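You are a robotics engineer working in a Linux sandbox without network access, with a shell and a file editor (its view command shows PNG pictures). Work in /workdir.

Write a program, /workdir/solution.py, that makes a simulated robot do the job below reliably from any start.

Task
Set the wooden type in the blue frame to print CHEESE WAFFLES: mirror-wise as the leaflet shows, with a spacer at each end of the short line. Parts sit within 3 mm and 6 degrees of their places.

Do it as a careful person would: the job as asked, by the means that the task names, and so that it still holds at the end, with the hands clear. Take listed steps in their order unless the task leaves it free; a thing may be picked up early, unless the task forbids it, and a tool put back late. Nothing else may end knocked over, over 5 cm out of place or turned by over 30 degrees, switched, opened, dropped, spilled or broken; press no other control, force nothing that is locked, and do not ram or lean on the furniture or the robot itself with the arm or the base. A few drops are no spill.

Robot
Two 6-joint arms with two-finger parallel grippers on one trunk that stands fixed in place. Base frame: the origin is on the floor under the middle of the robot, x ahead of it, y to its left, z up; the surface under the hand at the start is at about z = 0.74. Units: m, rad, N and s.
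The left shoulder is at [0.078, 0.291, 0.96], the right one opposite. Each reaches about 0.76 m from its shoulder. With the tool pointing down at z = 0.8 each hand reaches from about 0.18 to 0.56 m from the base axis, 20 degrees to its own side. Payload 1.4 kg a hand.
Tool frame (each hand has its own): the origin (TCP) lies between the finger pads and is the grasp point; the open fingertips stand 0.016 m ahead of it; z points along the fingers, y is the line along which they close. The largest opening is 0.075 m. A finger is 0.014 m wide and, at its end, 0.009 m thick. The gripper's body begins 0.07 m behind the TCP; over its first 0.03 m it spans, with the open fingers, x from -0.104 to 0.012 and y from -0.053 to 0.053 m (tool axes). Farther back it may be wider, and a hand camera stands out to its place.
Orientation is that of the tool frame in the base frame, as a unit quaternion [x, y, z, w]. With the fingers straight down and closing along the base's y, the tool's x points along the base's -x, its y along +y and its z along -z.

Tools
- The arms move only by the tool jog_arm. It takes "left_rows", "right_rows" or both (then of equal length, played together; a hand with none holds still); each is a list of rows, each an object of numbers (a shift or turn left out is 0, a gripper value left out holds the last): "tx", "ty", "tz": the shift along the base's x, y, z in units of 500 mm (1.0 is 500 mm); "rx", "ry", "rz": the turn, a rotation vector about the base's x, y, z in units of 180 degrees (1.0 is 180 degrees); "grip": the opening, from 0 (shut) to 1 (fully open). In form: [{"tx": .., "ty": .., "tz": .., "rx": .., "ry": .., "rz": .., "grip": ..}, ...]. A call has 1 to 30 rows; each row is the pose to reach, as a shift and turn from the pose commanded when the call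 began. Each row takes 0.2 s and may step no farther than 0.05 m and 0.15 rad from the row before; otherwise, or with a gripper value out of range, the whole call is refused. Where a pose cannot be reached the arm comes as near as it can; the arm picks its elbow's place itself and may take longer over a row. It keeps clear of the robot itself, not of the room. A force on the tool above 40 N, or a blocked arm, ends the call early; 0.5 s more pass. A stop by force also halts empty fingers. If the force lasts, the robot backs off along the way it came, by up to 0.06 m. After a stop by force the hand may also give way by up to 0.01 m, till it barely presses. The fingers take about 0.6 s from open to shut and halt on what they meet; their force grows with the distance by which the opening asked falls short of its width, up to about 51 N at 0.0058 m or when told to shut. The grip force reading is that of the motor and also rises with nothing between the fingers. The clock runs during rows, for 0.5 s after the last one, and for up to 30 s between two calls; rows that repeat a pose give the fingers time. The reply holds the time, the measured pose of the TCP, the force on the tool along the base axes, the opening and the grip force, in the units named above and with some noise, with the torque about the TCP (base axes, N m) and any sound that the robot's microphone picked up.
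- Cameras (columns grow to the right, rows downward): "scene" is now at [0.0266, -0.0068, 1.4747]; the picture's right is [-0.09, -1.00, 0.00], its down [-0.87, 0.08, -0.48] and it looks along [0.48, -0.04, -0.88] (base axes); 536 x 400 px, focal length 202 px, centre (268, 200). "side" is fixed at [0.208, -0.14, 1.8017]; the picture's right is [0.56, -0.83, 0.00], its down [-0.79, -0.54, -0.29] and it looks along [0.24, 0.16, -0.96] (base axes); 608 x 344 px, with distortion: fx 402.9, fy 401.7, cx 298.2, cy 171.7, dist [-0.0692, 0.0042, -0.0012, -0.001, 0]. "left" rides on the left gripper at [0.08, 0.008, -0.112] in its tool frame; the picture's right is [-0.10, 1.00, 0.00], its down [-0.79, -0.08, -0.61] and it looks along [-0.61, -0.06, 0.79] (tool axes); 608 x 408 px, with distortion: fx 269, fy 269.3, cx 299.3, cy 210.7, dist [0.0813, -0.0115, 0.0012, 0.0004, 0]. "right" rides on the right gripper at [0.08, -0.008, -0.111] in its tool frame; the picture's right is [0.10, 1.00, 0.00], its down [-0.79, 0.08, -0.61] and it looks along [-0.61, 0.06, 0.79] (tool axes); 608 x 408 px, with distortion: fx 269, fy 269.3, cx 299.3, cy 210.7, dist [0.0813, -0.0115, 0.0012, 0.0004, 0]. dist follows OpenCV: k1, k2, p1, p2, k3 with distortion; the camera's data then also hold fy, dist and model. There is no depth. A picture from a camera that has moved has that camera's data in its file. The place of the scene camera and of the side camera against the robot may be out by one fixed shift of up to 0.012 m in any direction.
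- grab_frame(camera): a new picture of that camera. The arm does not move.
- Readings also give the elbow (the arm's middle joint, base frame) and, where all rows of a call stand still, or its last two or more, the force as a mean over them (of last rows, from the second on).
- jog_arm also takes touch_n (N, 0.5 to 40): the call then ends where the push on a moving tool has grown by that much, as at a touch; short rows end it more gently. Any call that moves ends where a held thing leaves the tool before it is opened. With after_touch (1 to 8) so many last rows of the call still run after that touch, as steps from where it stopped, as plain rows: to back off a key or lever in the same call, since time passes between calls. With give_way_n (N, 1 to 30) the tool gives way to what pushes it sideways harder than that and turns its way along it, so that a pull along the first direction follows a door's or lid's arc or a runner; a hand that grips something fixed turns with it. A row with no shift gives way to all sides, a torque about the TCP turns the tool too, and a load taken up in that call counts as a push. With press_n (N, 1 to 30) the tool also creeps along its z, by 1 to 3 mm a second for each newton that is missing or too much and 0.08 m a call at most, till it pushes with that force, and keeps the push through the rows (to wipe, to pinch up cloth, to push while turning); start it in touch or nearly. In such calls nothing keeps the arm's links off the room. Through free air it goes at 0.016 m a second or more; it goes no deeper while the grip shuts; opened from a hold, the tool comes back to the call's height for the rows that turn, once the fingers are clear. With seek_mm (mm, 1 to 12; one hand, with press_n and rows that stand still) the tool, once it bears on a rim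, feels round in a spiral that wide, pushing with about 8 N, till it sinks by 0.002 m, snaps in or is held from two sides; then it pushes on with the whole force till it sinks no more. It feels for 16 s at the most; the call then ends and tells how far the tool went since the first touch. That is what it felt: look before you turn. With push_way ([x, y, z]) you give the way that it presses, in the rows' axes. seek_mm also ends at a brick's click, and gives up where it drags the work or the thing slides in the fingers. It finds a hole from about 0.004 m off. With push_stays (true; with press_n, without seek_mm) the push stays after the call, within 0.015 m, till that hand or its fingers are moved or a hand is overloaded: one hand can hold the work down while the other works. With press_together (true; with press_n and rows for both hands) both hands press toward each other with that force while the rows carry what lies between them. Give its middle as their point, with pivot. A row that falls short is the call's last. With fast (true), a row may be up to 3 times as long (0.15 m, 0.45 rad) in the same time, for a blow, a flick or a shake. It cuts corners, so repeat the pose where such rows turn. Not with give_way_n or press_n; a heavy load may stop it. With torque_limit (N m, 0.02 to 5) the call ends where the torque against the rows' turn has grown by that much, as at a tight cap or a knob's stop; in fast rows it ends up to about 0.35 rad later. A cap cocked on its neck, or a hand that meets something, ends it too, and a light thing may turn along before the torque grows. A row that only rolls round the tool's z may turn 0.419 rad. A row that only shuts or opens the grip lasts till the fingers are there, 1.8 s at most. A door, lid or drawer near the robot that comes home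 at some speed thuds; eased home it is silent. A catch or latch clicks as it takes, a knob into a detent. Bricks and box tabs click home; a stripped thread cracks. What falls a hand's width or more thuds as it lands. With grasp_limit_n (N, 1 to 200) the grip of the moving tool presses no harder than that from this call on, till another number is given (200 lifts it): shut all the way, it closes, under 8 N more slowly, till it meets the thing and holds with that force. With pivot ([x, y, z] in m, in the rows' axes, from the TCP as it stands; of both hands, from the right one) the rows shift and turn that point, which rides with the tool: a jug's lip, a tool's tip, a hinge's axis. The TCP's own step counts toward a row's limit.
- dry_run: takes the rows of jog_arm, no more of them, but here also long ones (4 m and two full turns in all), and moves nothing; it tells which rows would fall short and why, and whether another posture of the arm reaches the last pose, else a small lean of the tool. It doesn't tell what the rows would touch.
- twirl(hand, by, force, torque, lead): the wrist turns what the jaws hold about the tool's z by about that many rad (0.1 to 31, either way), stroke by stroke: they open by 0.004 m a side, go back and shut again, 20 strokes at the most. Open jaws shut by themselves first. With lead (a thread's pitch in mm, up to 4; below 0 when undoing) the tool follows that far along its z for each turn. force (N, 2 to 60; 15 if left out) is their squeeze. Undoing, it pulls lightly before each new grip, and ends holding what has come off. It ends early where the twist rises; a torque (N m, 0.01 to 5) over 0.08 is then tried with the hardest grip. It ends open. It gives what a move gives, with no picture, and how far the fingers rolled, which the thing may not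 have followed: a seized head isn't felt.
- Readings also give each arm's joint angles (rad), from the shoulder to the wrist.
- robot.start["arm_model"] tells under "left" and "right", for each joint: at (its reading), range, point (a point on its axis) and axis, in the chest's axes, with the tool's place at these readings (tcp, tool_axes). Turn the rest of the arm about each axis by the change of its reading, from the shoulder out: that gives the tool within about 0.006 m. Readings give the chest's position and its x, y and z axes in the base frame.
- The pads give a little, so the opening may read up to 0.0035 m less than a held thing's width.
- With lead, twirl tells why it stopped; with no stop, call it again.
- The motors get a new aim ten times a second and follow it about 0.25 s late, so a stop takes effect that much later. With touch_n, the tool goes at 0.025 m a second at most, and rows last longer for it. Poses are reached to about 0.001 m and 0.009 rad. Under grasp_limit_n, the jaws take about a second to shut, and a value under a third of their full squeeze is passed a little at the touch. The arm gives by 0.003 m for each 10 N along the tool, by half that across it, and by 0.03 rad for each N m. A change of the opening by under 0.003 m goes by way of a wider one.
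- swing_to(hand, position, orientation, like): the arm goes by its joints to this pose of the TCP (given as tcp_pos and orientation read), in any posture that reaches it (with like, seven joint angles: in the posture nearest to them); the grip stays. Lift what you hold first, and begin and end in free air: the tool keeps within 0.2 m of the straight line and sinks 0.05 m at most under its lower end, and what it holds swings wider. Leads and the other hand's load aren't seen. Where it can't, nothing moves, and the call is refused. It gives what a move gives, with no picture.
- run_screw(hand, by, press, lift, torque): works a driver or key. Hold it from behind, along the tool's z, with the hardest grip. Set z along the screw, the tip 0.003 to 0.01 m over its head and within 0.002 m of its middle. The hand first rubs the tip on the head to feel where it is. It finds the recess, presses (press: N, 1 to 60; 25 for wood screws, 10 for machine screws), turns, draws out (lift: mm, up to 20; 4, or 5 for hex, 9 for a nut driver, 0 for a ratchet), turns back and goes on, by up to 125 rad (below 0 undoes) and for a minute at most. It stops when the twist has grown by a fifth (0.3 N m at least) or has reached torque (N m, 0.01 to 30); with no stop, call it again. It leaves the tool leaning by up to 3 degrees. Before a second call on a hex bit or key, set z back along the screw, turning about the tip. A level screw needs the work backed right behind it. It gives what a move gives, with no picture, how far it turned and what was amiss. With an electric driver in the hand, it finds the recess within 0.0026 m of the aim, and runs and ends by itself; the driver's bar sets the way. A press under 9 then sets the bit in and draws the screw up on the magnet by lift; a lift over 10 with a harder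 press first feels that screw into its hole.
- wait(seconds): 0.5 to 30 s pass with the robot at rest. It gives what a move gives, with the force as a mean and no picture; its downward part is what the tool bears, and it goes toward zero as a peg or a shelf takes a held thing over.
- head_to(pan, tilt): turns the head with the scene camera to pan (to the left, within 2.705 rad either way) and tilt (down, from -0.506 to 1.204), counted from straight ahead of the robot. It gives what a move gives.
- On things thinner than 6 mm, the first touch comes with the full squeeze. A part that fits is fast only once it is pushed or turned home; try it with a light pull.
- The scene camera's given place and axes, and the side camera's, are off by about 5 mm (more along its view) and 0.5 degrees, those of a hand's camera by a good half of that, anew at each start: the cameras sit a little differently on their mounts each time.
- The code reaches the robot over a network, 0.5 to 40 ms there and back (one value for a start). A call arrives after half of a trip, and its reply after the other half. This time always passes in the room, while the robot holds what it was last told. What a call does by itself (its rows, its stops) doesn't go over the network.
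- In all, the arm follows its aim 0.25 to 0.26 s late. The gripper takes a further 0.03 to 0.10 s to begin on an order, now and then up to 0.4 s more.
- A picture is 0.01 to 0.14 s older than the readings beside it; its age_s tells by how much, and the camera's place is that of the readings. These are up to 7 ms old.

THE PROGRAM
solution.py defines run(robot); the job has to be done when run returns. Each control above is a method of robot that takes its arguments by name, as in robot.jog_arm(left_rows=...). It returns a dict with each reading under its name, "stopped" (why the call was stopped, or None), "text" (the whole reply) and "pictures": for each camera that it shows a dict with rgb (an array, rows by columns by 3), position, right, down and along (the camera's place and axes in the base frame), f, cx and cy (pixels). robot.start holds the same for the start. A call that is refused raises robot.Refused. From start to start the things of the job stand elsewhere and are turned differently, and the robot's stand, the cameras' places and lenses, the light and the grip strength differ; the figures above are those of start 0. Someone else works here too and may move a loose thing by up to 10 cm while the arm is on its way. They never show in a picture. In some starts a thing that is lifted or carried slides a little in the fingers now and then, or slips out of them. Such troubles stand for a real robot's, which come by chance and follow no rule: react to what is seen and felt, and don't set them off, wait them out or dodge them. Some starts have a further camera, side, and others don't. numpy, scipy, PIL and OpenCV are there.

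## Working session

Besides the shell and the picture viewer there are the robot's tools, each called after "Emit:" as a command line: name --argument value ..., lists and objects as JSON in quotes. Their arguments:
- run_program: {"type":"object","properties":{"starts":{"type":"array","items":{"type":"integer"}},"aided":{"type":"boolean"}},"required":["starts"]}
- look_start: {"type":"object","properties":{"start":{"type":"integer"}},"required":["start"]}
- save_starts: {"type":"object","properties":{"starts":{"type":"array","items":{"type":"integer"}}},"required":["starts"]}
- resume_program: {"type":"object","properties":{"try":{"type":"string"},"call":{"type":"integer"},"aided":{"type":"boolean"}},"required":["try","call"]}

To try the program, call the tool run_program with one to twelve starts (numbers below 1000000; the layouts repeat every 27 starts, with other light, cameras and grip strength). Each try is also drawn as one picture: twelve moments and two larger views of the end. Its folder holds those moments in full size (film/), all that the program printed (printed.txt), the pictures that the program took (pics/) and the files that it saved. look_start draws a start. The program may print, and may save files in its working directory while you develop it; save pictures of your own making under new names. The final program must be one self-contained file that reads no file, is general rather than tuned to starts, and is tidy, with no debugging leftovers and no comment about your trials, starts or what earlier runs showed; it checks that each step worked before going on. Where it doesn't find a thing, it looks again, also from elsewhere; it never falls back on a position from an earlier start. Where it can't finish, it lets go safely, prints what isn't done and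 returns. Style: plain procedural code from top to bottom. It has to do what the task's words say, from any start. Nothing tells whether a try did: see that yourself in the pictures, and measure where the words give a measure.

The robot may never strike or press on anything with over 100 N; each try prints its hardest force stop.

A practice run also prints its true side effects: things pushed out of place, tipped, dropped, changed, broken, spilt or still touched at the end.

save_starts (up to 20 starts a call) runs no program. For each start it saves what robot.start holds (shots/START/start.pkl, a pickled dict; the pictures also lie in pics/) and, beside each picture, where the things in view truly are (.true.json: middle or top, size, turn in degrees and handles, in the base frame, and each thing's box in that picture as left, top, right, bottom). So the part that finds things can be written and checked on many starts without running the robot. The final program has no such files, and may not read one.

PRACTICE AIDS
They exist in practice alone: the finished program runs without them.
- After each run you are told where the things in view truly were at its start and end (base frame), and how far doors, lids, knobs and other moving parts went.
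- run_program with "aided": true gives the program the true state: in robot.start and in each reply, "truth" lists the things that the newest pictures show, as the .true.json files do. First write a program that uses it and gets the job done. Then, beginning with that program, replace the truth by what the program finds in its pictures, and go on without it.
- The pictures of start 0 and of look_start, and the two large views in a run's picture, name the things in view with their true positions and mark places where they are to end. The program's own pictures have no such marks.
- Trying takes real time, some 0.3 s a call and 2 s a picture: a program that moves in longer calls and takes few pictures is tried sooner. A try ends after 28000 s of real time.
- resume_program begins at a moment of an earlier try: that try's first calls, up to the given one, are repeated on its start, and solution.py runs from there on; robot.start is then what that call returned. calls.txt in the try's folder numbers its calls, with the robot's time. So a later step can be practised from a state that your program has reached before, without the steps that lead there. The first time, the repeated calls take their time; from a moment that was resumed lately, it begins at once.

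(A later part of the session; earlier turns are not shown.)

```bash
cd /workdir; cat src/75_plan.py src/80_handle.py src/90_run.py
```

```text
# ---------------------------------------------------------------- planning

GRIP_HEIGHT, CARRY, SPARE_GAP, LEAN, SQUEEZE = 0.013, RIM + 0.035, 0.013, 0.28, 40


def make_places():
    """Each part's place in the frame, in the order of setting, packed against the right end of its slot."""
    places = []
    for text, y in LINES:
        edge = SLOT_HALF[0]
        for index, kind in enumerate(text):
            width = SHAPES[kind]["size"][0]
            places.append(dict(kind=kind, pose=shift(edge - width / 2, y, -SLOT_DEPTH), first=index == 0,
                               last=index == len(text) - 1, filled=False))
            edge -= width
    return places


def make_grip(kind, quarter, pitch, skew=0.0, beside=False):
    """A way to hold a part: the tool's pose in the part's axes, the width held, and how awkward it is.
    With a neighbour beside its place, the fingers are drawn away from the part's right face."""
    width, depth, _ = SHAPES[kind]["size"]
    held, other = (width, depth) if quarter % 2 else (depth, width)
    tool = pointing_down(quarter * np.pi / 2 + skew, pitch)
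    pad = apply(tool, np.concatenate([np.linspace(FINGER[i], FINGER[j], 40) * (1, 0, 1) for i, j in ((2, 1), (3, 5))]))
    rise = GRIP_HEIGHT - pad[:, 2].min()
    pad = pad[pad[:, 2] + rise < BLOCK[2] + 0.001]
    middle = (pad.min(0) + pad.max(0)) / 2 - tool[:3, 0] * 0.03 * max(-pitch - 0.7, 0)
    shy = max(pad[:, 0].max() - middle[0] + 0.0018 - width / 2, 0) * beside
    return dict(tool=shift(-middle[0] - shy, -middle[1], rise) @ tool, width=held, skew=skew,
                cost=abs(pitch) * (0.7 if pitch < 0 else 1) + 2 * abs(skew) + 60 * shy + 0.1 * (quarter % 2),
                opening=held * np.cos(skew) + other * abs(np.sin(skew)) + SPARE_GAP,
                hover=0.05 + 0.035 * max(-pitch - 0.3, 0))


def strain(job, arm, poses):
    """What it costs to bring the tool to poses: infinite out of reach, and rising near limits and obstacles."""
    room, cost = joint_room(arm, inverse(arm["side"], poses)), np.full(poses.shape[:-2], np.inf)
    reached = room > 0.03
    if reached.any():
        gap = clearance(job, arm, poses[reached])
        cost[reached] = (3 * np.maximum(0.25 - room[reached], 0)
                         + np.interp(gap, (-0.012, 0, 0.012), (4, 0.7, 0), left=np.inf))
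    return cost


def crowding(job, poses, opening, own):
    """What it costs to lower the open fingers near other parts or the frame."""
    outline = [(x, side * (opening / 2 + y), z) for side in (-1, 1) for y in (0, 0.009)
               for x, z in ((0.007, TIP), (0, TIP), (-0.007, TIP), (-0.016, 0.003))]
    points = np.array(outline) @ np.swapaxes(poses[..., :3, :3], -1, -2) + poses[..., None, :3, 3]
    boxes = [(job["frame"], FRAME_HALF)] + [(part["pose"], np.array(SHAPES[part["kind"]]["size"][:2]) / 2)
                                            for part in job["parts"] if part is not own]
    gap = np.min([(np.abs(apply(inv(pose), points)[..., :2]) - half).max(-1) for pose, half in boxes], (0, -1))
    return 250 * np.maximum(0.004 - gap, 0)


def grip_cost(job, arm, grip, poses, own):
    """What it costs to pick up or put down a part that stands at these poses."""
    tools = poses @ grip["tool"]
    cost = np.maximum(strain(job, arm, tools), strain(job, arm, shift(0, 0, grip["hover"]) @ tools))
    if np.isfinite(cost).any():
        cost[np.isfinite(cost)] += crowding(job, tools[np.isfinite(cost)], grip["opening"], own)
    return cost


def leaning(frame, place, wall, x, y, z, lean):
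    """A part's pose over its place, leaning toward one wall of the slot. Its lowest edge lies x from
    its place along the slot, y beyond that wall and z above the rim."""
    return (frame @ place["pose"] @ shift(x, wall * (SLOT_HALF[1] + y), SLOT_DEPTH + z)
            @ turn(0, -wall * lean) @ shift(0, -wall * BLOCK[1] / 2, 0))


def entry_cost(job, arm, place, tool):
    """What it costs to set a part that is held in this way, and the wall toward which it had better lean."""
    costs = [(strain(job, arm, np.array([leaning(job["frame"], place, wall, 0, 0, z, lean) @ tool for z, lean in
                                         ((0.02, LEAN), (-0.004, LEAN), (-0.007, 0), (0.04, 0))])).max(), wall)
             for wall in (1, -1)]
    return min(costs)


def setting_grips(job, place):
    """The arms and grips with which a part can be set in a place, each with its cost."""
    ways = []
    for arm, quarter, pitch in itertools.product(job["arms"], (0, 2), (-0.42, -0.28, -0.14, 0, 0.15, 0.3)):
        grip = make_grip(place["kind"], quarter, pitch, beside=not place["first"])
        ways.append((grip["cost"] + 1.5 * entry_cost(job, arm, place, grip["tool"])[0], arm, grip))
    return [way for way in ways if np.isfinite(way[0])]


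def ways_round(kind):
    return (0, np.pi) if kind in EITHER_WAY else (0,)


def free_spots(job, own):
    """Level places on the table or in a tray, well away from rims and from everything that stands there."""
    ground, trays = job["ground"], job["trays"].astype(np.uint8)
    margin = 0.005 * sum(cv2.distanceTransform(mask, cv2.DIST_L2, 3) for mask in (trays, 1 - trays)) - 0.012
    margin = np.minimum(margin, (np.abs(apply(inv(job["frame"]), ground)[..., :2]) - FRAME_HALF).max(-1) - 0.005)
    margin = np.minimum(margin, -apply(inv(job["leaflet"]), ground)[..., 0] - 0.02)
    for part in job["parts"]:
        if part is not own:
            margin = np.minimum(margin, np.linalg.norm(ground[..., :2] - part["pose"][:2, 3], axis=-1) - 0.024)
    near = ground[..., :2] - job["frame"][:2, 3]
    good = (margin > 0.022) & (near[..., 0] > -0.075) & (near[..., 0] < 0.15) & (np.abs(near[..., 1]) < 0.36)
    good &= (np.indices(good.shape) % 3 == 0).all(0)
    spots = ground[good] + np.outer(trays[good], (0, 0, TRAY - TABLE))
    return spots, 40 * np.maximum(0.036 - margin[good], 0)


def stopovers(job, place, own):
    """Poses on free spots, each with the cost of taking a part from there to its place."""
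    spots, tightness = free_spots(job, own)
    poses = np.array([level(*spot, yaw) for spot in spots for yaw in np.radians(np.arange(0, 360, 15))]).reshape(-1, 4, 4)
    onward = np.full(len(poses), np.inf)
    for (cost, arm, grip), yaw in itertools.product(sorted(setting_grips(job, place), key=lambda way: way[0])[:5],
                                                    ways_round(place["kind"])):
        onward = np.minimum(onward, cost + grip_cost(job, arm, grip, poses @ turn(2, yaw), own))
    return poses, onward + np.repeat(tightness, 24)


def best_stopover(job, arm, grip, own, origin, poses, onward):
    """The best pose in which to put down a part that is held in this way, and its cost."""
    cost = grip_cost(job, arm, grip, poses, own) + np.minimum(onward, 20) + np.linalg.norm(poses[:, :3, 3] - origin, axis=1)
    return (cost.min(), poses[cost.argmin()]) if len(cost) else (np.inf, None)


def choose(job, place):
    """The cheapest way to get a fitting part to a place: at once, or by a stopover and a new grip."""
    parts = [part for part in job["parts"] if part["kind"] == place["kind"]]
    doubts = [4 * max(0.85 - part["score"], 0) * (part["score"] != 0.5) + 0.7 * part.get("failures", 0) for part in parts]
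    plans = []
    for (cost, arm, grip), (part, doubt) in itertools.product(setting_grips(job, place), zip(parts, doubts)):
        for yaw in ways_round(place["kind"]):
            pose = part["pose"] @ turn(2, yaw)
            plans.append(dict(cost=cost + doubt + grip_cost(job, arm, grip, pose[None], part)[0],
                              arm=arm, grip=grip, part=part, pose=pose, direct=True))
    if min([plan["cost"] for plan in plans], default=np.inf) > 1:
        grips = [make_grip(place["kind"], *stance) for stance in itertools.product(
            range(4), (0.3, 0, -0.2, -0.4, -0.55, -0.68, -0.78, -0.86, -0.93), np.arange(-4, 5) * 0.175)]
        for part, doubt in zip(parts, doubts):
            poses, onward = stopovers(job, place, part)
            for arm in job["arms"]:
                costs = [grip["cost"] + grip_cost(job, arm, grip, part["pose"][None], part)[0] for grip in grips]
                for index in [i for i in np.argsort(costs)[:4] if np.isfinite(costs[i])]:
                    rest = best_stopover(job, arm, grips[index], part, part["pose"][:3, 3], poses, onward)[0]
                    plans.append(dict(cost=0.8 + doubt + costs[index] + rest, arm=arm, grip=grips[index], part=part,
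                                      pose=part["pose"], direct=False))
    return min([plan for plan in plans if np.isfinite(plan["cost"])], key=lambda plan: plan["cost"], default=None)


# ---------------------------------------------------------------- handling

def through(arm, poses, pace=0.012):
    """Link angles along straight lines from where the tool is through these poses."""
    ends = [tool_pose(arm)] + poses
    return [q for a, b in zip(ends, ends[1:]) for q in straight(arm, a, b, pace)]


def settle(robot, arm, pose, tolerance):
    """Moves on till the joints' readings put the tool at a pose."""
    for _ in range(3):
        miss = step(pose, tool_pose(arm))
        note("   settle", (miss * 1e3).round(1))
        if np.abs(miss[:3]).max() < tolerance:
            break
        if not go_straight(robot, arm, pose):
            return False
    return True


def rise(robot, arm, height):
    return go_straight(robot, arm, shift(0, 0, height) @ tool_pose(arm))


def forget(job, part):
    job["parts"] = [other for other in job["parts"] if other is not part]


def find_again(robot, job, pose):
    search(robot, job, pose[:2, 3], (0.12, 0.12), 2)


def close_look(robot, job, plan):
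    """Hovers over the planned part and measures its pose; None if it stands otherwise than planned."""
    arm, grip, part, pose = plan["arm"], plan["grip"], plan["part"], plan["pose"]
    if not go(robot, job, arm, shift(0, 0, grip["hover"]) @ pose @ grip["tool"], grip["opening"]):
        return None
    pic = look(robot, job, arm)
    forget(job, part)
    notice(job, pic, pose[:2, 3])
    same = [other for other in job["parts"] if other["kind"] == part["kind"] and other["score"] > 0.9
            and apart(other["pose"], pose) < 0.11]
    if not same:
        note("not seen", part["kind"], pose[:3, 3])
        find_again(robot, job, pose)
        return None
    found = min(same, key=lambda other: apart(other["pose"], pose))
    found["failures"] = part.get("failures", 0)
    guess = max((found["pose"] @ turn(2, yaw) for yaw in ways_round(part["kind"])), key=lambda p: p[:3, 0] @ pose[:3, 0])
    fit = fit_part(pic, part["kind"], guess, (0.004, 0.004, 0.002, 0.005, 0.005, 0.1))
    keep("fit", pic=pic, kind=part["kind"], guess=guess, fit=fit, arm=arm, job=job, stage="hover")
    if fit and fit["explained"] > 0.6:
        guess = level(*fit["pose"][:3, 3], heading(fit["pose"]))
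    note("  seen", found["score"] - 0.3, fit and round(fit["explained"], 2), (step(guess, pose)[[0, 1, 2, 5]] * 1e3).round())
    found["pose"], plan["part"] = guess, found
    if apart(guess, pose) > 0.015 or not np.isfinite(grip_cost(job, arm, grip, guess[None], found)[0]):
        return None
    return guess if guess[:3, 0] @ pose[:3, 0] > np.cos(0.25) else None


def pick(robot, job, plan):
    """Takes up the planned part and returns its pose in the tool's axes, or None."""
    arm, grip = plan["arm"], plan["grip"]
    pose = close_look(robot, job, plan)
    if pose is None:
        return None
    part, tool = plan["part"], pose @ grip["tool"]
    part["failures"] += 1
    if not (follow(robot, arm, through(arm, [shift(0, 0, 0.022) @ tool, tool])) and settle(robot, arm, tool, 0.002)):
        return None
    set_gap(robot, arm, 0, grasp_limit_n=SQUEEZE)
    jog(robot, arm, [np.zeros(6)] * 2)
    held = inv(tool_pose(arm)) @ pose
    held[1, 3] = 0
    note("  gripped", arm["gap"] * 1e3, (step(tool, tool_pose(arm)) * 1e3).round(1))
    squarely = -0.0035 < arm["gap"] - grip["width"] < 0.001
    if not (squarely or not plan["direct"] and arm["gap"] > 0.006):
        set_gap(robot, arm, grip["opening"])
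        rise(robot, arm, grip["hover"])
        return None
    forget(job, part)
    rise(robot, arm, CARRY - pose[2, 3])
    return held @ turn(2, grip["skew"] * squarely)


def holding(arm):
    return arm["gap"] > 0.006


def put_down(robot, job, arm, place, held):
    """Stands the held part on a free spot, turned so that it can be taken to its place from there."""
    grip = dict(tool=inv(held), hover=0.05, opening=arm["gap"] + SPARE_GAP)
    for _ in range(3):
        origin = (tool_pose(arm) @ held)[:3, 3]
        pose = best_stopover(job, arm, grip, None, origin, *stopovers(job, place, None))[1]
        tool = pose @ grip["tool"]
        if go(robot, job, arm, shift(0, 0, CARRY - pose[2, 3]) @ tool) and holding(arm):
            notice(job, hide(look(robot, job, arm), place["kind"], tool_pose(arm) @ held), pose[:2, 3])
            if all(apart(part["pose"], pose) > 0.04 for part in job["parts"]):
                break
        if not holding(arm):
            return
    go_straight(robot, arm, shift(0, 0, -0.001) @ tool, touching=True, pace=0.01)
    job["parts"].append(dict(kind=place["kind"], pose=pose, score=1))
    set_gap(robot, arm, grip["opening"])
    rise(robot, arm, 0.05)


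def locate_frame(job, pic, guess, spread, reaches):
    """The frame's pose in a picture, with the type that is already set masked out."""
    for place in job["places"]:
        if place["filled"]:
            pic = hide(pic, place["kind"], guess @ place["pose"])
    fit = fit_frame(pic, guess, spread, reaches)
    return fit and pic["pose"] @ fit["pose"]


def measure(robot, job, arm, place, held, frame, reaches):
    """From one picture: the frame's pose, and the held part's pose in the tool's axes."""
    pic, tool = look(robot, job, arm), tool_pose(arm)
    fit = fit_part(pic, place["kind"], tool @ held, (0.002, 0.0005, 0.002, 0.02, 0.04, 0.04))
    keep("fit", pic=pic, kind=place["kind"], guess=tool @ held, fit=fit, arm=arm, job=job, frame=frame, stage="held", place=place)
    note("  held", fit and round(fit["explained"], 2), fit and (untwist(inv(tool @ held) @ fit["pose"]) * 1e3).round(1))
    seen = locate_frame(job, hide(pic, place["kind"], tool @ held), frame, (0.004, 0.004, 0.002, 0.01, 0.01, 0.02), reaches)
    note("  frame", None if seen is None else (untwist(inv(frame) @ seen) * 1e3).round(1))
    return seen, held


def insert(robot, job, arm, place, held):
    """Dips one edge of the held part into the slot, leans it on the wall, rights it, and packs it up
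    to its neighbour. Tells whether it went in, and how the part now sits in the hand."""
    wall = entry_cost(job, arm, place, inv(held))[1]

    def at(x, y, z, lean=LEAN):
        return leaning(frame, place, wall, x, y, z, lean) @ inv(held)

    frame = job["frame"]
    if not (go(robot, job, arm, at(-0.005, -0.004, CARRY - RIM)) and go_straight(robot, arm, at(-0.005, -0.004, 0.02))):
        return False, held
    frame, held = measure(robot, job, arm, place, held, frame, (16, 10, 6, 4, 3))
    if frame is None:
        return False, held
    job["frame"] = level(*frame[:2, 3], RIM, heading(frame))
    x = 0.003 if place["last"] else -0.005
    above = [at(-0.006, -0.004, 0.017)] + [at(-0.006, -0.004, 0.004), at(x, -0.004, 0.004)] * place["last"]
    entry = [at(x, -0.004, -0.007), at(x, 0.005, -0.007), at(x, 0.003, -0.008, 0), at(x, 0, -0.012, 0)]
    if not follow(robot, arm, through(arm, above + entry, 0.005), touching=True):
        return False, held
    measure(robot, job, arm, place, held, frame, (8, 5, 3, 3))
    off = untwist(inv(frame @ place["pose"]) @ tool_pose(arm) @ held)
    note("  in slot", (off * 1e3).round(1))
    keep("in", off=off, wall=wall, kind=place["kind"], place=place)
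    if off[2] > 0.0045:
        rise(robot, arm, 0.035)
        return False, held
    z = off[2] - SLOT_DEPTH + 0.003
    follow(robot, arm, through(arm, [at(x, -0.0005, z, 0), at(0.004, -0.0005, z, 0), at(0, -0.0005, z, 0)], 0.005), touching=True)
    note("  packed", (untwist(inv(frame @ place["pose"]) @ tool_pose(arm) @ held) * 1e3).round(1))
    set_gap(robot, arm, BLOCK[1] + SPARE_GAP)
    rise(robot, arm, 0.045)
    return True, held


def seated(robot, job, arm, place):
    pic = look(robot, job, arm)
    frame = locate_frame(job, hide(pic, place["kind"], job["frame"] @ place["pose"]), job["frame"],
                         (0.004, 0.004, 0.002, 0.01, 0.01, 0.02), (10, 6, 4, 3))
    frame = job["frame"] if frame is None else frame
    fit = fit_part(pic, place["kind"], frame @ place["pose"], (0.003, 0.002, 0.003, 0.1, 0.1, 0.05))
    keep("fit", pic=pic, kind=place["kind"], guess=frame @ place["pose"], fit=fit, arm=arm, job=job, frame=frame, stage="seated", place=place)
    note("  seated", fit and round(fit["explained"], 2), fit and (untwist(inv(frame @ place["pose"]) @ fit["pose"]) * 1e3).round(1))
    return True


def fill(robot, job, place):
    for _ in range(8):
        plan = choose(job, place)
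        if plan is None:
            survey(robot, job, 2)
            continue
        arm = plan["arm"]
        note("PLAN", place["kind"], arm["name"], plan["direct"], plan["cost"], np.degrees(np.arcsin(plan["grip"]["tool"][2, 0])).round(), plan["grip"]["skew"])
        held = pick(robot, job, plan)
        if held is None:
            continue
        for _ in range(3 if plan["direct"] else 0):
            done, held = insert(robot, job, arm, place, held)
            if done:
                return seated(robot, job, arm, place)
            if not holding(arm):
                break
        if holding(arm):
            put_down(robot, job, arm, place, held)
    return False


def run(robot):
    arms = [make_arm(robot, "left", 1), make_arm(robot, "right", -1)]
    job = dict(arms=arms, parts=[], places=make_places())
    for arm in arms:
        swing(robot, arm, PARKED)
        arm["parked"] = True
    if not any(see_room(robot, job, pan) for pan in (0, 0.3, -0.3)):
        return
    calibrate(robot, job)
    survey(robot, job, 2)
    for place in job["places"]:
        place["filled"] = fill(robot, job, place)
        if not place["filled"]:
            break
    for arm in arms:
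        park(robot, job, arm)
```

```bash
cd /workdir; cat exp/x1.py exp/devtail.py exp/dv.py exp/sm.py build.py bx.sh
```

```text
def probe(robot, job, arm, label, frame, place, held):
    r = robot.grab_frame(camera=arm["name"])
    est = tool_pose(arm) @ held
    T = r.get("truth", [])
    ts = [t for t in T if "frame" not in t["name"]]
    t = min(ts, key=lambda t: np.linalg.norm(np.array(t["centre"]) - est[:3, 3]))
    f = job.setdefault("tf", [t for t in robot.start["truth"] if "frame" in t["name"]][0])
    F = level(*f["centre"][:2], RIM, np.radians(f["yaw"]))
    if F[:3, 0] @ frame[:3, 0] < 0: F = F @ turn(2, np.pi)
    h = (0, 0, 0.0117 if place["kind"] != "_" else 0.01)
    e = apply(inv(frame @ place["pose"]) @ est, h) - h
    tr = apply(inv(F @ place["pose"]), t["centre"]) - h
    note(f"{label:8s} est", (e * 1e3).round(1), "rx", round(untwist(inv(frame) @ est)[3] * 57.3, 1), "true", (tr * 1e3).round(1), t["tilt"])
    keep("probe", arm=arm, job=job, label=label, frame=frame, held=held, kind=place["kind"])


def run(robot):
    arms = [make_arm(robot, "left", 1), make_arm(robot, "right", -1)]
    job = dict(arms=arms, parts=[], places=make_places())
    for arm in arms:
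        swing(robot, arm, PARKED)
        arm["parked"] = True
    see_room(robot, job, 0)
    calibrate(robot, job)
    survey(robot, job, 2)
    for arm in arms:
        place = dict(job["places"][3 if arm["side"] > 0 else 10], first=True)
        plans = [(choose(dict(job, arms=[arm]), dict(place, kind=k)), k) for k in "EFASHCLW"]
        plan, place["kind"] = min([p for p in plans if p[0] and p[0]["direct"]], key=lambda p: p[0]["cost"], default=(None, None))
        if plan is None: continue
        held = pick(robot, job, plan)
        if held is None: continue
        note("ARM", arm["name"], plan["cost"])
        frame = job["frame"]
        wall = entry_cost(job, arm, place, inv(held))[1]
        for lean, lift, push in ((0.28, 0.0, 0.006), (0.2, 0.0, 0.006), (0.28, -0.002, 0.010), (0.2, -0.001, 0.010)) * 2:
            def at(x, y, z, share=1):
                return leaning(frame, place, wall, x, y, z, lean * share) @ inv(held)
            def edge():
                e = apply(inv(frame @ place["pose"]) @ tool_pose(arm) @ held, (0, wall * 0.014, 0))
                return np.array([e[0], wall * e[1] - 0.0145, e[2] - SLOT_DEPTH])
            def move(*poses):
                follow(robot, arm, through(arm, list(poses), 0.004), touching=True)
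                stages.append(edge())
            go(robot, job, arm, at(-0.005, -0.004, 0.03)); go_straight(robot, arm, at(-0.005, -0.004, 0.02))
            seen, _ = measure(robot, job, arm, place, held, frame, (16, 10, 6, 4, 3))
            frame = frame if seen is None else seen
            x, stages = -0.005, []
            move(at(x, -0.003, 0.012), at(x, -0.003, -0.011))
            z = stages[-1][2] + lift
            move(at(x, push, z))
            move(at(x, push, z, 0))
            move(at(x, 0.002, -0.017, 0))
            r = robot.grab_frame(camera=arm["name"])
            t = min([t for t in r["truth"] if "frame" not in t["name"]], key=lambda t: np.linalg.norm(np.array(t["centre"]) - (tool_pose(arm) @ held)[:3, 3]))
            note("T", lean, lift, push, "|", " | ".join(" ".join(f"{v * 1e3:4.1f}" for v in s) for s in stages), "| true z", round((t["centre"][2] - 0.764) * 1e3))
            rise(robot, arm, 0.04)
        put_down(robot, job, arm, place, held)


# ---- development harness
import copy as _copy, pickle as _pickle, time as _time, os as _os, traceback as _tb
np.set_printoptions(precision=4, suppress=True, linewidth=220, legacy='1.25')
_LOG, _KEPT, _CLOCK = [], [], [0, 0.0]
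_NOTES = open('notes.txt', 'w')
def note(*a):
    print(f"[{_CLOCK[0]} {_CLOCK[1]:.0f}s]", *[round(float(x), 4) if isinstance(x, (float, np.floating)) else x for x in a], flush=True, file=_NOTES)
def keep(tag, **k):
    if 'pic' in k: k['pic'] = {a: b for a, b in k['pic'].items() if a not in ('rgb', 'free')}
    if 'job' in k: k['job'] = {a: b for a, b in k['job'].items() if a not in ('ground', 'trays', 'arms')}
    _KEPT.append(dict(_copy.deepcopy(k), tag=tag, call=_CLOCK[0]))
class _Rec:
    def __init__(s, r): s.r = r; s.start = r.start; s.Refused = r.Refused
    def __getattr__(s, n):
        def f(**k):
            _CLOCK[0] += 1
            try: out = getattr(s.r, n)(**k)
            except s.Refused as e:
                _LOG.append((n, k, str(e))); note('REFUSED', n, e); raise
            _CLOCK[1] = out.get('time_s', _CLOCK[1])
            _LOG.append((n, k, dict({a: b for a, b in out.items() if a != 'text'}, pictures={c: {a: b for a, b in p.items() if a != 'rgb'} for c, p in out.get('pictures', {}).items()})))
            if out.get('stopped'): note('STOPPED', n, out['stopped'])
            return out
        return f
_run = run
def run(robot):
    t = _time.process_time()
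    try: _run(_Rec(robot))
    finally:
        note('cpu', _time.process_time() - t)
        if not _os.environ.get('REPLAY'): _pickle.dump(dict(start=robot.start, log=_LOG, kept=_KEPT), open('log.pkl', 'wb'))
import pickle,glob,sys,os,json,time
import numpy as np
np.set_printoptions(precision=2,suppress=True,linewidth=220,legacy='1.25')
def note(*a): pass
def keep(*a,**k): pass
exec(''.join(open(f).read() for f in sorted(glob.glob('/workdir/src/[0-9]*.py'))))
TRUTH=pickle.load(open('/workdir/exp/truth.pkl','rb'))
def load(run):
    D=pickle.load(open(f'/workdir/runs/{run}/log.pkl','rb')); D['run']=run; D['start_no']=int(run.split('start')[1])
    D['files']=sorted(f for f in glob.glob(f'/workdir/runs/{run}/pics/*.png') if not os.path.basename(f).startswith('000'))
    calls=[i+1 for i,e in enumerate(D['log']) if e[0]=='grab_frame']; D['file']=dict(zip(calls,D['files']))
    D['looks']=[k for k in D['kept'] if k['tag']=='look']; return D
def rawpic(D,call):
    p=list(D['log'][call-1][2]['pictures'].values())[0]; return dict(p,rgb=cv2.imread(D['file'][call])[...,::-1].copy())
def getpic(D,k):
    arm=k['arm']; pic=hand_picture(arm,rawpic(D,k['call']),arm['gap']); x,y=k['job']['frame'][:2,3]
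    balance(pic, x + np.arange(-0.12, 0.24, 0.005), y + np.arange(-0.48, 0.48, 0.005)); return pic
def truth(D):
    return [('_' if 'spacer' in t['name'] else t['name'][7].upper(),level(*t['centre'][:2],.745 if t['centre'][2]>.7535 else .74,np.radians(t['yaw']))) for t in TRUTH[D['start_no']%27] if 'frame' not in t['name']]
def u8(a): return np.clip(a,0,255).astype(np.uint8)
def sheet(tiles,n,name='a',scale=1):
    tiles=[u8(t) for t in tiles]; tiles+=[0*tiles[0]]*(-len(tiles)%n)
    im=np.vstack([np.hstack(tiles[i:i+n]) for i in range(0,len(tiles),n)])
    cv2.imwrite(f'/workdir/view/{name}.png',cv2.resize(im,None,fx=scale,fy=scale,interpolation=cv2.INTER_AREA if scale<1 else cv2.INTER_CUBIC)[...,::-1])
def outline(im,pic,kind,pose,col,z=1,org=(0,0)):
    c=(project(pic,apply(pose,SHAPES[kind]['corners']))-org+.5)*z-.5
    for f in FACES: cv2.polylines(im,[np.round(c[list(f)]*16).astype(np.int32)],True,col,1,cv2.LINE_AA,4)
def fit_tile(D,k,half=70,z=3,draw=True):
    pic=getpic(D,k); P=k['fit']['pose'] if k['fit'] else k['guess']; u=project(pic,apply(P,[0,0,.01])); org=np.round(u).astype(int)-half
    im=cv2.resize(u8(cv2.getRectSubPix(pic['rgb'],(2*half,2*half),tuple(org+half-.5))),None,fx=z,fy=z,interpolation=cv2.INTER_CUBIC)
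    if draw: outline(im,pic,k['kind'],P,(0,255,0),z,org)
    cv2.putText(im,str(k['call']),(4,14),0,.5,(255,255,0)); return im
def fits(D): return [k for k in D['kept'] if k['tag']=='fit']
def moves(D):
    """per jog: side, commanded joint rows, motors before/after, call number"""
    cmd={}; mot={n:motor_angles(D['start'],n,s) for n,s in (('left',1),('right',-1))}; out=[]
    for i,(name,k,r) in enumerate(D['log']):
        if isinstance(r,str) or name=='grab_frame': continue
        if name=='swing_to':
            P=shift(*k['position']); P[:3,:3]=Rotation.from_quat(k['orientation']).as_matrix(); cmd[k['hand']]=P
        if name=='jog_arm':
            n='left' if 'left_rows' in k else 'right'; s=1 if n=='left' else -1
            if cmd.get(n) is not None:
                Ps=[cmd[n]]
                for row in k[n+'_rows']:
                    P=twist([0,0,0]+[row[a]*np.pi for a in ('rx','ry','rz')])@cmd[n]; P[:3,3]=cmd[n][:3,3]+[row[a]*.5 for a in ('tx','ty','tz')]; Ps.append(P)
                cmd[n]=None if r['stopped'] else Ps[-1]
                if not r['stopped']: out.append(dict(call=i+1,side=s,cmd=inverse(s,np.array(Ps)),q0=mot[n],q1=motor_angles(r,n,s),force=np.array(r[n+'_force']),gap=r[n+'_finger_gap']))
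        for n,s in (('left',1),('right',-1)):
            if n+'_joint angles' in r: mot[n]=motor_angles(r,n,s)
    return out
I=lambda a,s=1e3:' '.join(f'{x*s:4.1f}' for x in a)
def true_frame(D,like):
    f=[t for t in TRUTH[D['start_no']%27] if 'frame' in t['name']][0]; F=level(*f['centre'][:2],RIM,np.radians(f['yaw']))
    return F if F[:3,0]@like[:3,0]>0 else F@turn(2,np.pi)
def true_rel(D,k):
    """true offset of the part (nearest to the estimate) from its place, and tilt"""
    T=[t for t in D['log'][k['call']-1][2].get('truth',[]) if 'frame' not in t['name']]
    if not T: return np.zeros(3)*np.nan,0
    F=true_frame(D,k['frame']); h=np.array((0,0,.0117 if k['kind']!='_' else .01))
    e=apply(inv(k['frame'])@k['guess'],h); T=[t for t in T if ('spacer' in t['name'])==(k['kind']=='_')] or T
    t=min(T,key=lambda t:np.linalg.norm(apply(inv(F),t['centre'])-e))
    return apply(inv(F@k['place']['pose']),t['centre'])-h,t['tilt']
from dv import *
for run in sys.argv[1:]:
    D=load(run); print('==',run); prev=None
    K=[k for k in D['kept'] if k['tag'] in('fit','in')]
    for i,k in enumerate(K):
        if k['tag']=='in':
            a,b=K[i-2],K[i-1]; h=np.array((0,0,.0117 if k['kind']!='_' else .01))
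            est=apply(inv(a['frame']@a['place']['pose'])@a['guess'],h)-h
            a2=dict(a,frame=b['frame']); est=apply(inv(b['frame']@a['place']['pose'])@a['guess'],h)-h
            tr,tilt=true_rel(D,b); T=a['arm']['name'][0]; pitch=np.degrees(np.arcsin((inv(a['guess'])@tool_pose(a['arm']))[0,2]))
            line=f"{k['call']} {k['kind']} {T}{pitch:3.0f} w{k['wall']:+d} bias {I(true_rel(D,a2)[0]-est)} | in {I(k['off'][:3])} true {I(tr)} t{tilt}"
            if i+1<len(K) and K[i+1].get('stage')=='seated' and k['off'][2]<.0045:
                s=K[i+1]; tr,tilt=true_rel(D,s); line+=f" | END {I(tr)} t{tilt}"
            print(line)
import glob,sys,re
src=''.join(open(f).read() for f in sorted(glob.glob('/workdir/src/[0-9]*.py')))
if sys.argv[1]=='dev': src+=open('/workdir/exp/devtail.py').read()
else: src=''.join(l for l in src.splitlines(True) if not re.match(r'\s*(note|keep)\(',l) and not l.rstrip().endswith('# dev'))
src=re.sub(r'\n{4,}','\n\n\n',src)
open(sys.argv[2] if len(sys.argv)>2 else '/workdir/solution.py','w').write(src); compile(src,'s','exec'); print(src.count('\n'),'lines')
#!/bin/bash
# build an experiment: sources + exp/$1.py (overrides run) + recorder
cat src/[0-9]*.py exp/$1.py exp/devtail.py > solution.py; python3 -c "compile(open('solution.py').read(),'s','exec')"
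```

```bash
cd /workdir/exp; python3 sm.py 012_start17 012_start0 012_start5 012_start8; ls ../runs/012_start5 ../runs/012_start5/film; tail -40 ../runs/012_start5/notes.txt
```

```text
== 012_start17
85 _ r-10 w-1 bias -0.8 -0.7  3.9 | in -6.3  2.4 -3.2 true -7.0  0.4  0.0 t1 | END -0.9  0.3  0.0 t0
114 C r -0 w-1 bias -1.2  0.3  0.3 | in -5.6  1.1  2.2 true -5.6  0.3  2.3 t1 | END -0.5  0.0  0.3 t0
130 H r  0 w+1 bias -1.3  0.7  1.6 | in -3.2 -0.3 -3.7 true -5.8  0.2  0.3 t0 | END -1.7 -0.2  0.3 t0
145 E r -0 w-1 bias  1.5  0.2  2.5 | in -7.2  2.6  6.8 true -5.3  2.3  9.3 t1
151 E r -0 w-1 bias  0.9  0.1  1.9 | in -7.2  4.0  7.3 true -5.3  2.3  9.3 t1
157 E r -0 w-1 bias  1.6 -0.3  2.1 | in -7.9  3.2  7.0 true -5.3  2.3 10.3 t1
174 E r -0 w-1 bias  0.1 -0.3  0.3 | in -6.8  1.3 -1.1 true -5.0  0.3  0.3 t0 | END -1.1  0.8  0.3 t0
189 E r 17 w-1 bias  1.7 -0.8  3.4 | in -6.9  1.3 -0.1 true -5.2  0.2  3.3 t1 | END -1.1 -0.2  0.3 t0
206 S r -0 w-1 bias  1.2 -0.6  2.1 | in -9.1  2.4  7.1 true -5.7  2.1  9.3 t1
212 S r -0 w-1 bias  1.5 -0.3  1.8 | in -8.9  2.7  7.2 true -6.7  1.9  9.3 t1
218 S r -0 w-1 bias  0.9 -0.4  2.4 | in -8.7  2.8  7.4 true -5.7  2.1  9.3 t1
235 S r -0 w-1 bias  1.1  0.4 -0.1 | in -8.6  0.5 -0.6 true -5.4  0.1  0.3 t1 | END -0.5  0.8  0.3 t0
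275 E l 23 w-1 bias -1.5  0.3 -0.7 | in  0.6  1.9  7.8 true -1.0  2.7  9.3 t2
281 E l 23 w-1 bias -1.0  0.5  0.2 | in  1.2  2.6  7.8 true  0.0  2.8  9.3 t2
287 E l 23 w-1 bias -1.7  0.4 -0.2 | in  1.0  2.4  8.3 true -1.1  3.7 10.3 t1
305 E r  1 w-1 bias  1.8 -1.0  2.5 | in -7.0  0.9 -2.1 true -3.7  0.3  0.3 t1 | END -0.5 -0.3  0.3 t0
== 012_start0
85 _ r  9 w-1 bias  1.1 -0.6  4.8 | in -7.3  4.5  3.9 true -5.8  4.3 10.0 t1 | END -0.3 -1.2  5.0 t26
100 C r -0 w-1 bias -1.0  0.0  0.5 | in -6.2  0.9 -0.4 true -6.8 -0.2  0.3 t1 | END -0.8 -0.7  0.3 t0
116 H r -9 w-1 bias  0.5 -0.3  2.2 | in -8.5  2.9  5.6 true -7.6  2.8  9.3 t2
122 H r -9 w-1 bias  0.8 -0.8  2.7 | in -9.2  6.1  6.2 true -8.4  4.9  9.3 t2
128 H r -9 w-1 bias -0.1 -0.8  2.1 | in -9.9  4.3  6.0 true -8.5  3.9  9.3 t1
145 H r  0 w-1 bias  0.3 -0.4  0.9 | in -11.6  6.3  7.6 true -10.3  6.0  9.3 t2
151 H r  0 w-1 bias  0.8 -0.4  0.9 | in -11.9  6.0  7.1 true -11.3  6.1 10.3 t2
157 H r  0 w-1 bias  0.1 -0.4  1.1 | in -12.0  5.9  7.7 true -11.4  5.1 10.3 t2
174 H r  0 w-1 bias -0.6  0.4 -0.9 | in -12.3  4.9  8.8 true -12.4  5.2 10.3 t2
180 H r  0 w-1 bias -0.1 -0.3 -0.7 | in -12.0  3.5  9.4 true -11.6  3.1 10.3 t1
186 H r  0 w-1 bias -0.3 -0.3 -0.9 | in -8.5  1.4  0.0 true -8.9 -0.1  0.3 t1 | END -0.8  0.2  0.3 t0
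201 E r  0 w-1 bias  1.4 -0.3  1.7 | in -11.2  3.7  6.7 true -8.6  3.8 10.3 t2
207 E r  0 w-1 bias  0.9 -0.2  1.6 | in -8.9  2.4  7.7 true -7.8  1.7 10.3 t1
213 E r  0 w-1 bias  1.2 -0.8  1.7 | in -10.4  3.4  7.6 true -8.7  2.8 10.3 t2
244 E r -0 w-1 bias  0.8 -0.7  0.8 | in -11.5  2.3  7.7 true -10.8  2.0  9.3 t1
250 E r -0 w-1 bias  0.1 -0.5  1.2 | in -9.7  0.5  1.6 true -9.0 -0.2  2.3 t1 | END -1.0 -0.9  0.3 t0
279 E l  0 w-1 bias -2.7 -0.7  0.7 | in -1.2  3.0  7.3 true -3.8  2.3  9.3 t1
285 E l  0 w-1 bias -2.7 -1.0  0.5 | in -2.3  2.1  7.2 true -4.9  1.4  9.3 t1
291 E l  0 w-1 bias -2.3 -1.0  1.0 | in -3.2  1.7  7.1 true -4.9  1.4  9.3 t1
308 E l  8 w-1 bias -1.6 -0.7  2.8 | in  0.3  5.5  5.8 true -2.5  5.2  9.3 t1
314 E l  8 w-1 bias -2.2 -0.5  2.5 | in  0.8  6.4  6.1 true -2.5  5.2  9.3 t2
320 E l  8 w-1 bias -1.9 -1.5  3.1 | in -0.8  4.1  6.5 true -3.7  3.3  9.3 t1
337 E l  8 w-1 bias -1.5 -0.4  1.5 | in -0.6  4.5  7.1 true -2.7  3.2  9.3 t1
343 E l  8 w-1 bias -1.0 -1.1  1.6 | in -0.4  5.0  7.0 true -2.7  3.2  9.3 t1
349 E l  8 w-1 bias -1.5 -0.6  1.4 | in  0.8  5.8  7.2 true -1.6  4.1  9.3 t2
367 E l  8 w-1 bias -1.8 -1.2  2.1 | in  0.7  5.4  6.8 true -2.6  4.2  9.3 t2
373 E l  8 w-1 bias -2.4 -0.6  2.1 | in  0.8  7.0  6.7 true -2.5  6.2  9.3 t2
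379 E l  8 w-1 bias -2.1 -0.5  2.8 | in  0.1  5.7  6.4 true -2.5  5.2  9.3 t1
397 E l  8 w-1 bias -0.3 -1.1  4.3 | in  0.9  6.6  4.6 true -0.5  6.0  9.3 t1
403 E l  8 w-1 bias -0.4 -1.6  5.0 | in  0.4  5.6  3.5 true -0.5  5.0  9.3 t2 | END -1.1 -1.0  4.3 t24
420 S r -0 w-1 bias  0.9 -0.1  0.8 | in -11.7  3.6  7.7 true -10.9  2.8  9.3 t2
426 S r -0 w-1 bias  0.4 -0.2  1.3 | in -10.6  5.4  7.1 true -9.8  3.7  9.3 t2
432 S r -0 w-1 bias  0.6 -0.2  0.6 | in -9.9  4.8  8.0 true -8.8  3.6  9.3 t2
452 S r -0 w-1 bias -0.1 -0.2  1.0 | in -11.0  3.6  8.1 true -10.9  2.8  9.3 t2
458 S r -0 w-1 bias -0.2 -0.4  0.3 | in -10.6  4.7  8.1 true -10.8  3.8 10.3 t2
464 S r -0 w-1 bias  0.3 -0.3  0.4 | in -9.8  3.1  8.2 true -8.9  2.6 10.3 t1
481 S r -0 w-1 bias  0.3 -0.8  0.2 | in -12.1  3.7  8.6 true -11.9  2.9  9.3 t2
487 S r -0 w-1 bias  0.4 -0.6  0.3 | in -11.1  3.3  7.6 true -10.9  2.8  9.3 t2
493 S r -0 w-1 bias -0.0 -0.0  0.4 | in -10.5  3.0  8.2 true -10.9  2.8  9.3 t1
510 S r -0 w-1 bias -0.3 -0.8  0.6 | in -11.2  5.0  8.1 true -10.7  4.8  9.3 t2
516 S r -0 w-1 bias -0.4 -1.0  1.2 | in -11.6  6.0  8.5 true -10.8  3.8  9.3 t2
522 S r -0 w-1 bias  0.2 -0.6  1.5 | in -11.4  5.9  8.4 true -10.8  3.8  9.3 t1
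539 S r -0 w-1 bias  0.3 -0.0  1.7 | in -10.8  8.4  7.8 true -10.4  7.8 10.3 t2
545 S r -0 w-1 bias  0.9 -0.2  1.8 | in -10.3  5.3  7.5 true -9.8  3.7  9.3 t2
551 S r -0 w-1 bias  0.3 -0.1  1.1 | in -9.9  6.0  7.4 true -9.7  4.7  9.3 t2
568 S r  0 w-1 bias  0.2 -0.7  0.2 | in -10.3  3.6  8.1 true -9.8  3.7  9.3 t1
574 S r  0 w-1 bias  0.4 -0.4 -0.2 | in -10.2  3.8  9.1 true -8.9  2.6  9.3 t1
580 S r  0 w-1 bias  0.3 -0.5  0.1 | in -11.7  6.1  9.5 true -10.7  4.8  9.3 t2
597 S r -0 w-1 bias -0.3  0.1  0.9 | in -8.5  0.7  7.6 true -8.0  0.6  9.3 t1
603 S r -0 w-1 bias  0.2 -0.7  1.1 | in -11.4  4.4  7.3 true -10.8  3.8  9.3 t1
609 S r -0 w-1 bias -0.4 -0.0  0.8 | in -9.4  3.8  6.9 true -9.8  3.7  9.3 t1
626 S r -0 w-1 bias -0.7 -0.1  0.6 | in -11.8  3.5  7.9 true -12.9  3.0  9.3 t2
632 S r -0 w-1 bias -1.1  0.1  0.1 | in -11.1  3.2  8.2 true -11.9  2.9  9.3 t2
638 S r -0 w-1 bias -1.1 -0.3  0.7 | in -7.6  0.8  2.3 true -7.1 -0.5  2.3 t1 | END -2.2 -0.9  0.3 t0
666 E l  0 w-1 bias -0.8 -0.8  1.0 | in -1.8  5.5  7.1 true -2.7  5.0  9.3 t2
672 E l  0 w-1 bias -1.1 -0.7  1.0 | in -1.2  5.4  8.0 true -2.8  4.0  9.3 t2
678 E l  0 w-1 bias -0.2 -0.3  1.1 | in -4.0 -0.5 -2.1 true -5.2  0.2  0.3 t1 | END -0.2 -0.2  0.3 t0
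== 012_start5
83 _ r  0 w-1 bias  0.1 -1.2  3.1 | in -6.0  6.3  6.2 true -5.2  5.0 10.0 t1
89 _ r  0 w-1 bias  1.0 -0.4  3.3 | in -6.1  5.6  5.0 true -5.2  5.0 10.0 t1
95 _ r  0 w-1 bias  0.9 -0.8  2.9 | in -5.8  4.3  6.5 true -3.6  3.9 10.0 t1
113 _ r -0 w-1 bias -0.1 -0.7  3.5 | in -6.4  5.3  6.1 true -5.8  4.2 10.0 t1
119 _ r -0 w-1 bias -0.6 -1.0  3.5 | in -5.0  6.1  6.4 true -4.4  4.4 10.0 t1
125 _ r -0 w-1 bias  0.1 -0.6  2.8 | in -5.2  3.9  6.1 true -4.7  2.2 10.0 t1
142 _ r  0 w-1 bias  0.6 -1.0  1.7 | in -5.6  2.9  7.9 true -3.9  1.7 10.0 t1
148 _ r  0 w-1 bias  0.5 -1.3  1.7 | in -5.1  6.2  7.9 true -3.8  5.3 10.0 t1
154 _ r  0 w-1 bias  0.2 -0.9  1.2 | in -4.7  4.9  7.6 true -3.6  3.9 10.0 t1
173 _ r -0 w-1 bias -1.0 -0.7  2.6 | in -6.1  0.7 -0.9 true -6.4 -0.2  0.0 t1 | END -0.6 -0.6  0.0 t0
188 C r  8 w-1 bias -1.5 -0.2 -0.4 | in -6.3  4.5 10.1 true -7.1  3.2  9.3 t1
194 C r  8 w-1 bias -1.1 -0.3 -0.3 | in -5.7  5.4  9.5 true -6.5  4.0  9.3 t1
200 C r  8 w-1 bias -0.7 -0.1 -1.1 | in -6.1  5.3  9.6 true -7.3  4.6  9.3 t1
232 C l  7 w-1 bias -1.4 -0.4  1.5 | in -5.7 -1.8 -0.6 true -7.1 -0.4  1.3 t1 | END -2.1 -0.2  0.3 t0
== 012_start8
85 _ l -0 w-1 bias -0.5 -0.2  1.8 | in -0.3  2.7  7.5 true -1.8  2.0 10.0 t1
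91 _ l -0 w-1 bias -0.5  0.1  1.7 | in  0.9  4.5  7.3 true -0.8  4.0 10.0 t1
97 _ l -0 w-1 bias -0.5 -0.4  2.0 | in  0.8  3.0  6.7 true -0.8  3.0 10.0 t1
114 _ l -0 w-1 bias -0.7 -0.5  0.9 | in -0.5  0.7 -0.3 true -2.8 -0.0  2.0 t1 | END -0.8 -0.0  0.0 t0
130 C r  1 w-1 bias -0.1 -0.0 -0.6 | in -7.8  2.4  9.2 true -7.3  1.0 10.3 t1
136 C r  1 w-1 bias -0.4  0.1 -0.9 | in -6.7  0.8  0.2 true -6.3 -0.0  0.3 t1 | END -0.3 -0.0  0.3 t0
154 H r -0 w-1 bias  0.7  1.0  0.3 | in -10.1  4.3  8.9 true -9.3  4.0  9.3 t2
160 H r -0 w-1 bias  1.2  1.2 -0.1 | in -11.5  6.1  8.3 true -10.3  7.0 10.3 t2
166 H r -0 w-1 bias  0.7  1.1  0.5 | in -10.3  4.4  9.3 true -8.3  5.0 10.3 t2
184 H r  0 w-1 bias  0.8  0.4 -1.0 | in -10.1  0.6  0.3 true -8.3 -0.0  0.3 t1 | END -0.3 -0.0  0.3 t0
203 E l -1 w-1 bias -0.7 -0.3  2.3 | in  0.7  3.3  5.9 true -0.3  3.0  9.3 t1
209 E l -1 w-1 bias -0.7 -0.2  2.7 | in -0.2  1.1 -2.1 true -0.3 -0.0  1.3 t1 | END -0.3 -0.0  0.3 t0
224 E l  0 w-1 bias -0.6 -0.5  2.0 | in -0.8  0.1 -1.9 true -2.3 -0.0  1.3 t0 | END -2.3 -0.0  0.3 t0
240 S r -8 w-1 bias -0.6  0.3 -1.9 | in -11.5 -0.1 -0.0 true -11.3  0.0  0.3 t1 | END -2.3  0.0  0.3 t0
256 E r-16 w-1 bias  2.7  0.2  2.3 | in -9.7  0.7 -1.2 true -7.3  0.0  1.3 t1 | END -2.3  0.0  0.3 t0
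../runs/012_start5:
calls.txt
film
film.png
log.pkl
notes.txt
pics
printed.txt
solution.py

../runs/012_start5/film:
00_0s.png
01_22s.png
02_70s.png
03_97s.png
04_141s.png
05_177s.png
06_251s.png
07_316s.png
08_441s.png
09_552s.png
10_721s.png
11_783s.png
[192 311s]   held 0.93 [-0.2  0.2 -0.6  2.5  1.4 12.3]
[192 311s]   frame [-0.   0.2 -1.2 -3.9 -1.7 -3.1]
[194 316s]   held 0.87 [  0.2  -0.   -0.3  -8.1 -26.9  -0.1]
[194 316s]   frame [-0.2  0.9 -0.9 -1.  -0.2  0.7]
[194 316s]   in slot [-5.7  5.4  9.5 19.3  4.   7.6]
[198 320s]   held 0.93 [-0.3  0.3 -0.5  5.1  1.5 11.7]
[198 320s]   frame [ 0.   0.  -1.3 -4.2 -1.8  0.2]
[200 325s]   held 0.87 [  0.2   0.2  -0.4  -0.  -23.9   7.4]
[200 325s]   frame [ 0.1  0.7 -0.9 -0.8 -1.   0.7]
[200 325s]   in slot [-6.1  5.3  9.6 21.7  6.2  5.4]
[206 335s] PLAN C left True 0.0315 0.0 0.0
[209 343s] not seen C [0.4081 0.0585 0.74  ]
[220 365s] map C0.94 U0.90 E0.96 E0.94
[220 365s] PLAN C left True 0.098 -8.0 0.0
[223 372s]   seen 0.8726 0.91 [ -0.  -1.  -3. -16.]
[224 375s]    settle [ 1.8 -0.6  0.9 -5.6 -8.5  3.6]
[226 377s]   gripped 26.8 [ 2.  -0.7  1.1 -5.  -9.7 10.8]
[230 382s]   held 0.89 [  0.3   0.2   0.8   4.1 -31.  -21.5]
[230 382s]   frame [-0.5 -1.   0.2 -4.2 -1.1  2. ]
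[232 387s]   held 0.8 [  0.2   0.2   0.8   5.8 -28.7 -27.1]
[232 387s]   frame [-0.2 -1.7 -0.2 -2.   1.7 -2. ]
[232 387s]   in slot [-5.7 -1.8 -0.6  9.9 -0.1 -9.7]
[233 389s]   packed [ 0.2 -1.5  0.2  4.7  1.4 -9.3]
[236 392s]   seated 0.85 [  0.7  -0.1  -1.7   1.5 -36.  -27.1]
[236 392s] PLAN H right True 0.196 -16.0 0.0
[243 404s]   seen 0.8542 0.94 [ 4. -1. -4. 20.]
[244 406s]    settle [ -0.3   1.3 -10.  -35.3  -4.6  -7.9]
[245 407s]    settle [ 1.4 -3.7  0.7 -9.2 -1.8 -0.6]
[246 408s]    settle [-3.   6.  -0.3 -5.8  2.7  7.8]
[249 413s]   gripped 22.0 [ 2.5 -2.6  1.7 -1.2 -3.3  2.5]
[251 415s] PLAN H right True 0.896 -16.0 0.0
[253 417s] not seen H [ 0.5122 -0.1604  0.7359]
[259 425s] map F0.94 P0.94 S0.90
[292 479s] map S0.94 E0.94 E0.95 L0.95 P0.94 S0.96 E0.95 F0.96 L0.82 U0.93 A0.95 O0.97 E0.93 _0.86 F0.91 W0.91
[325 537s] map E0.96 U0.94 W0.92 O0.96 E0.95 A0.94 E0.92 _0.85 F0.93 S0.91 P0.94 S0.97 L0.94 F0.94 E0.93
[362 599s] map S0.95 P0.94 E0.96 L0.95 S0.93 F0.96 E0.94 A0.96 E0.93 F0.94 U0.94 E0.93 W0.91 _0.86 O0.95 _0.63
[395 657s] map E0.94 W0.90 F0.96 U0.90 A0.96 _0.84 O0.96 E0.92 E0.96 F0.94 P0.93 E0.92 L0.93 S0.95 S0.95
[428 714s] map F0.94 P0.93 E0.97 L0.92 S0.97 S0.92 E0.93 E0.92 U0.92 A0.95 W0.91 O0.91 F0.91 _0.85 E0.91
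[461 773s] map A0.96 F0.94 U0.90 E0.94 _0.86 E0.93 O0.93 E0.95 W0.93 _0.62 S0.95 E0.93 S0.94 L0.92 F0.93 P0.94
[467 782s] cpu 142.0
```

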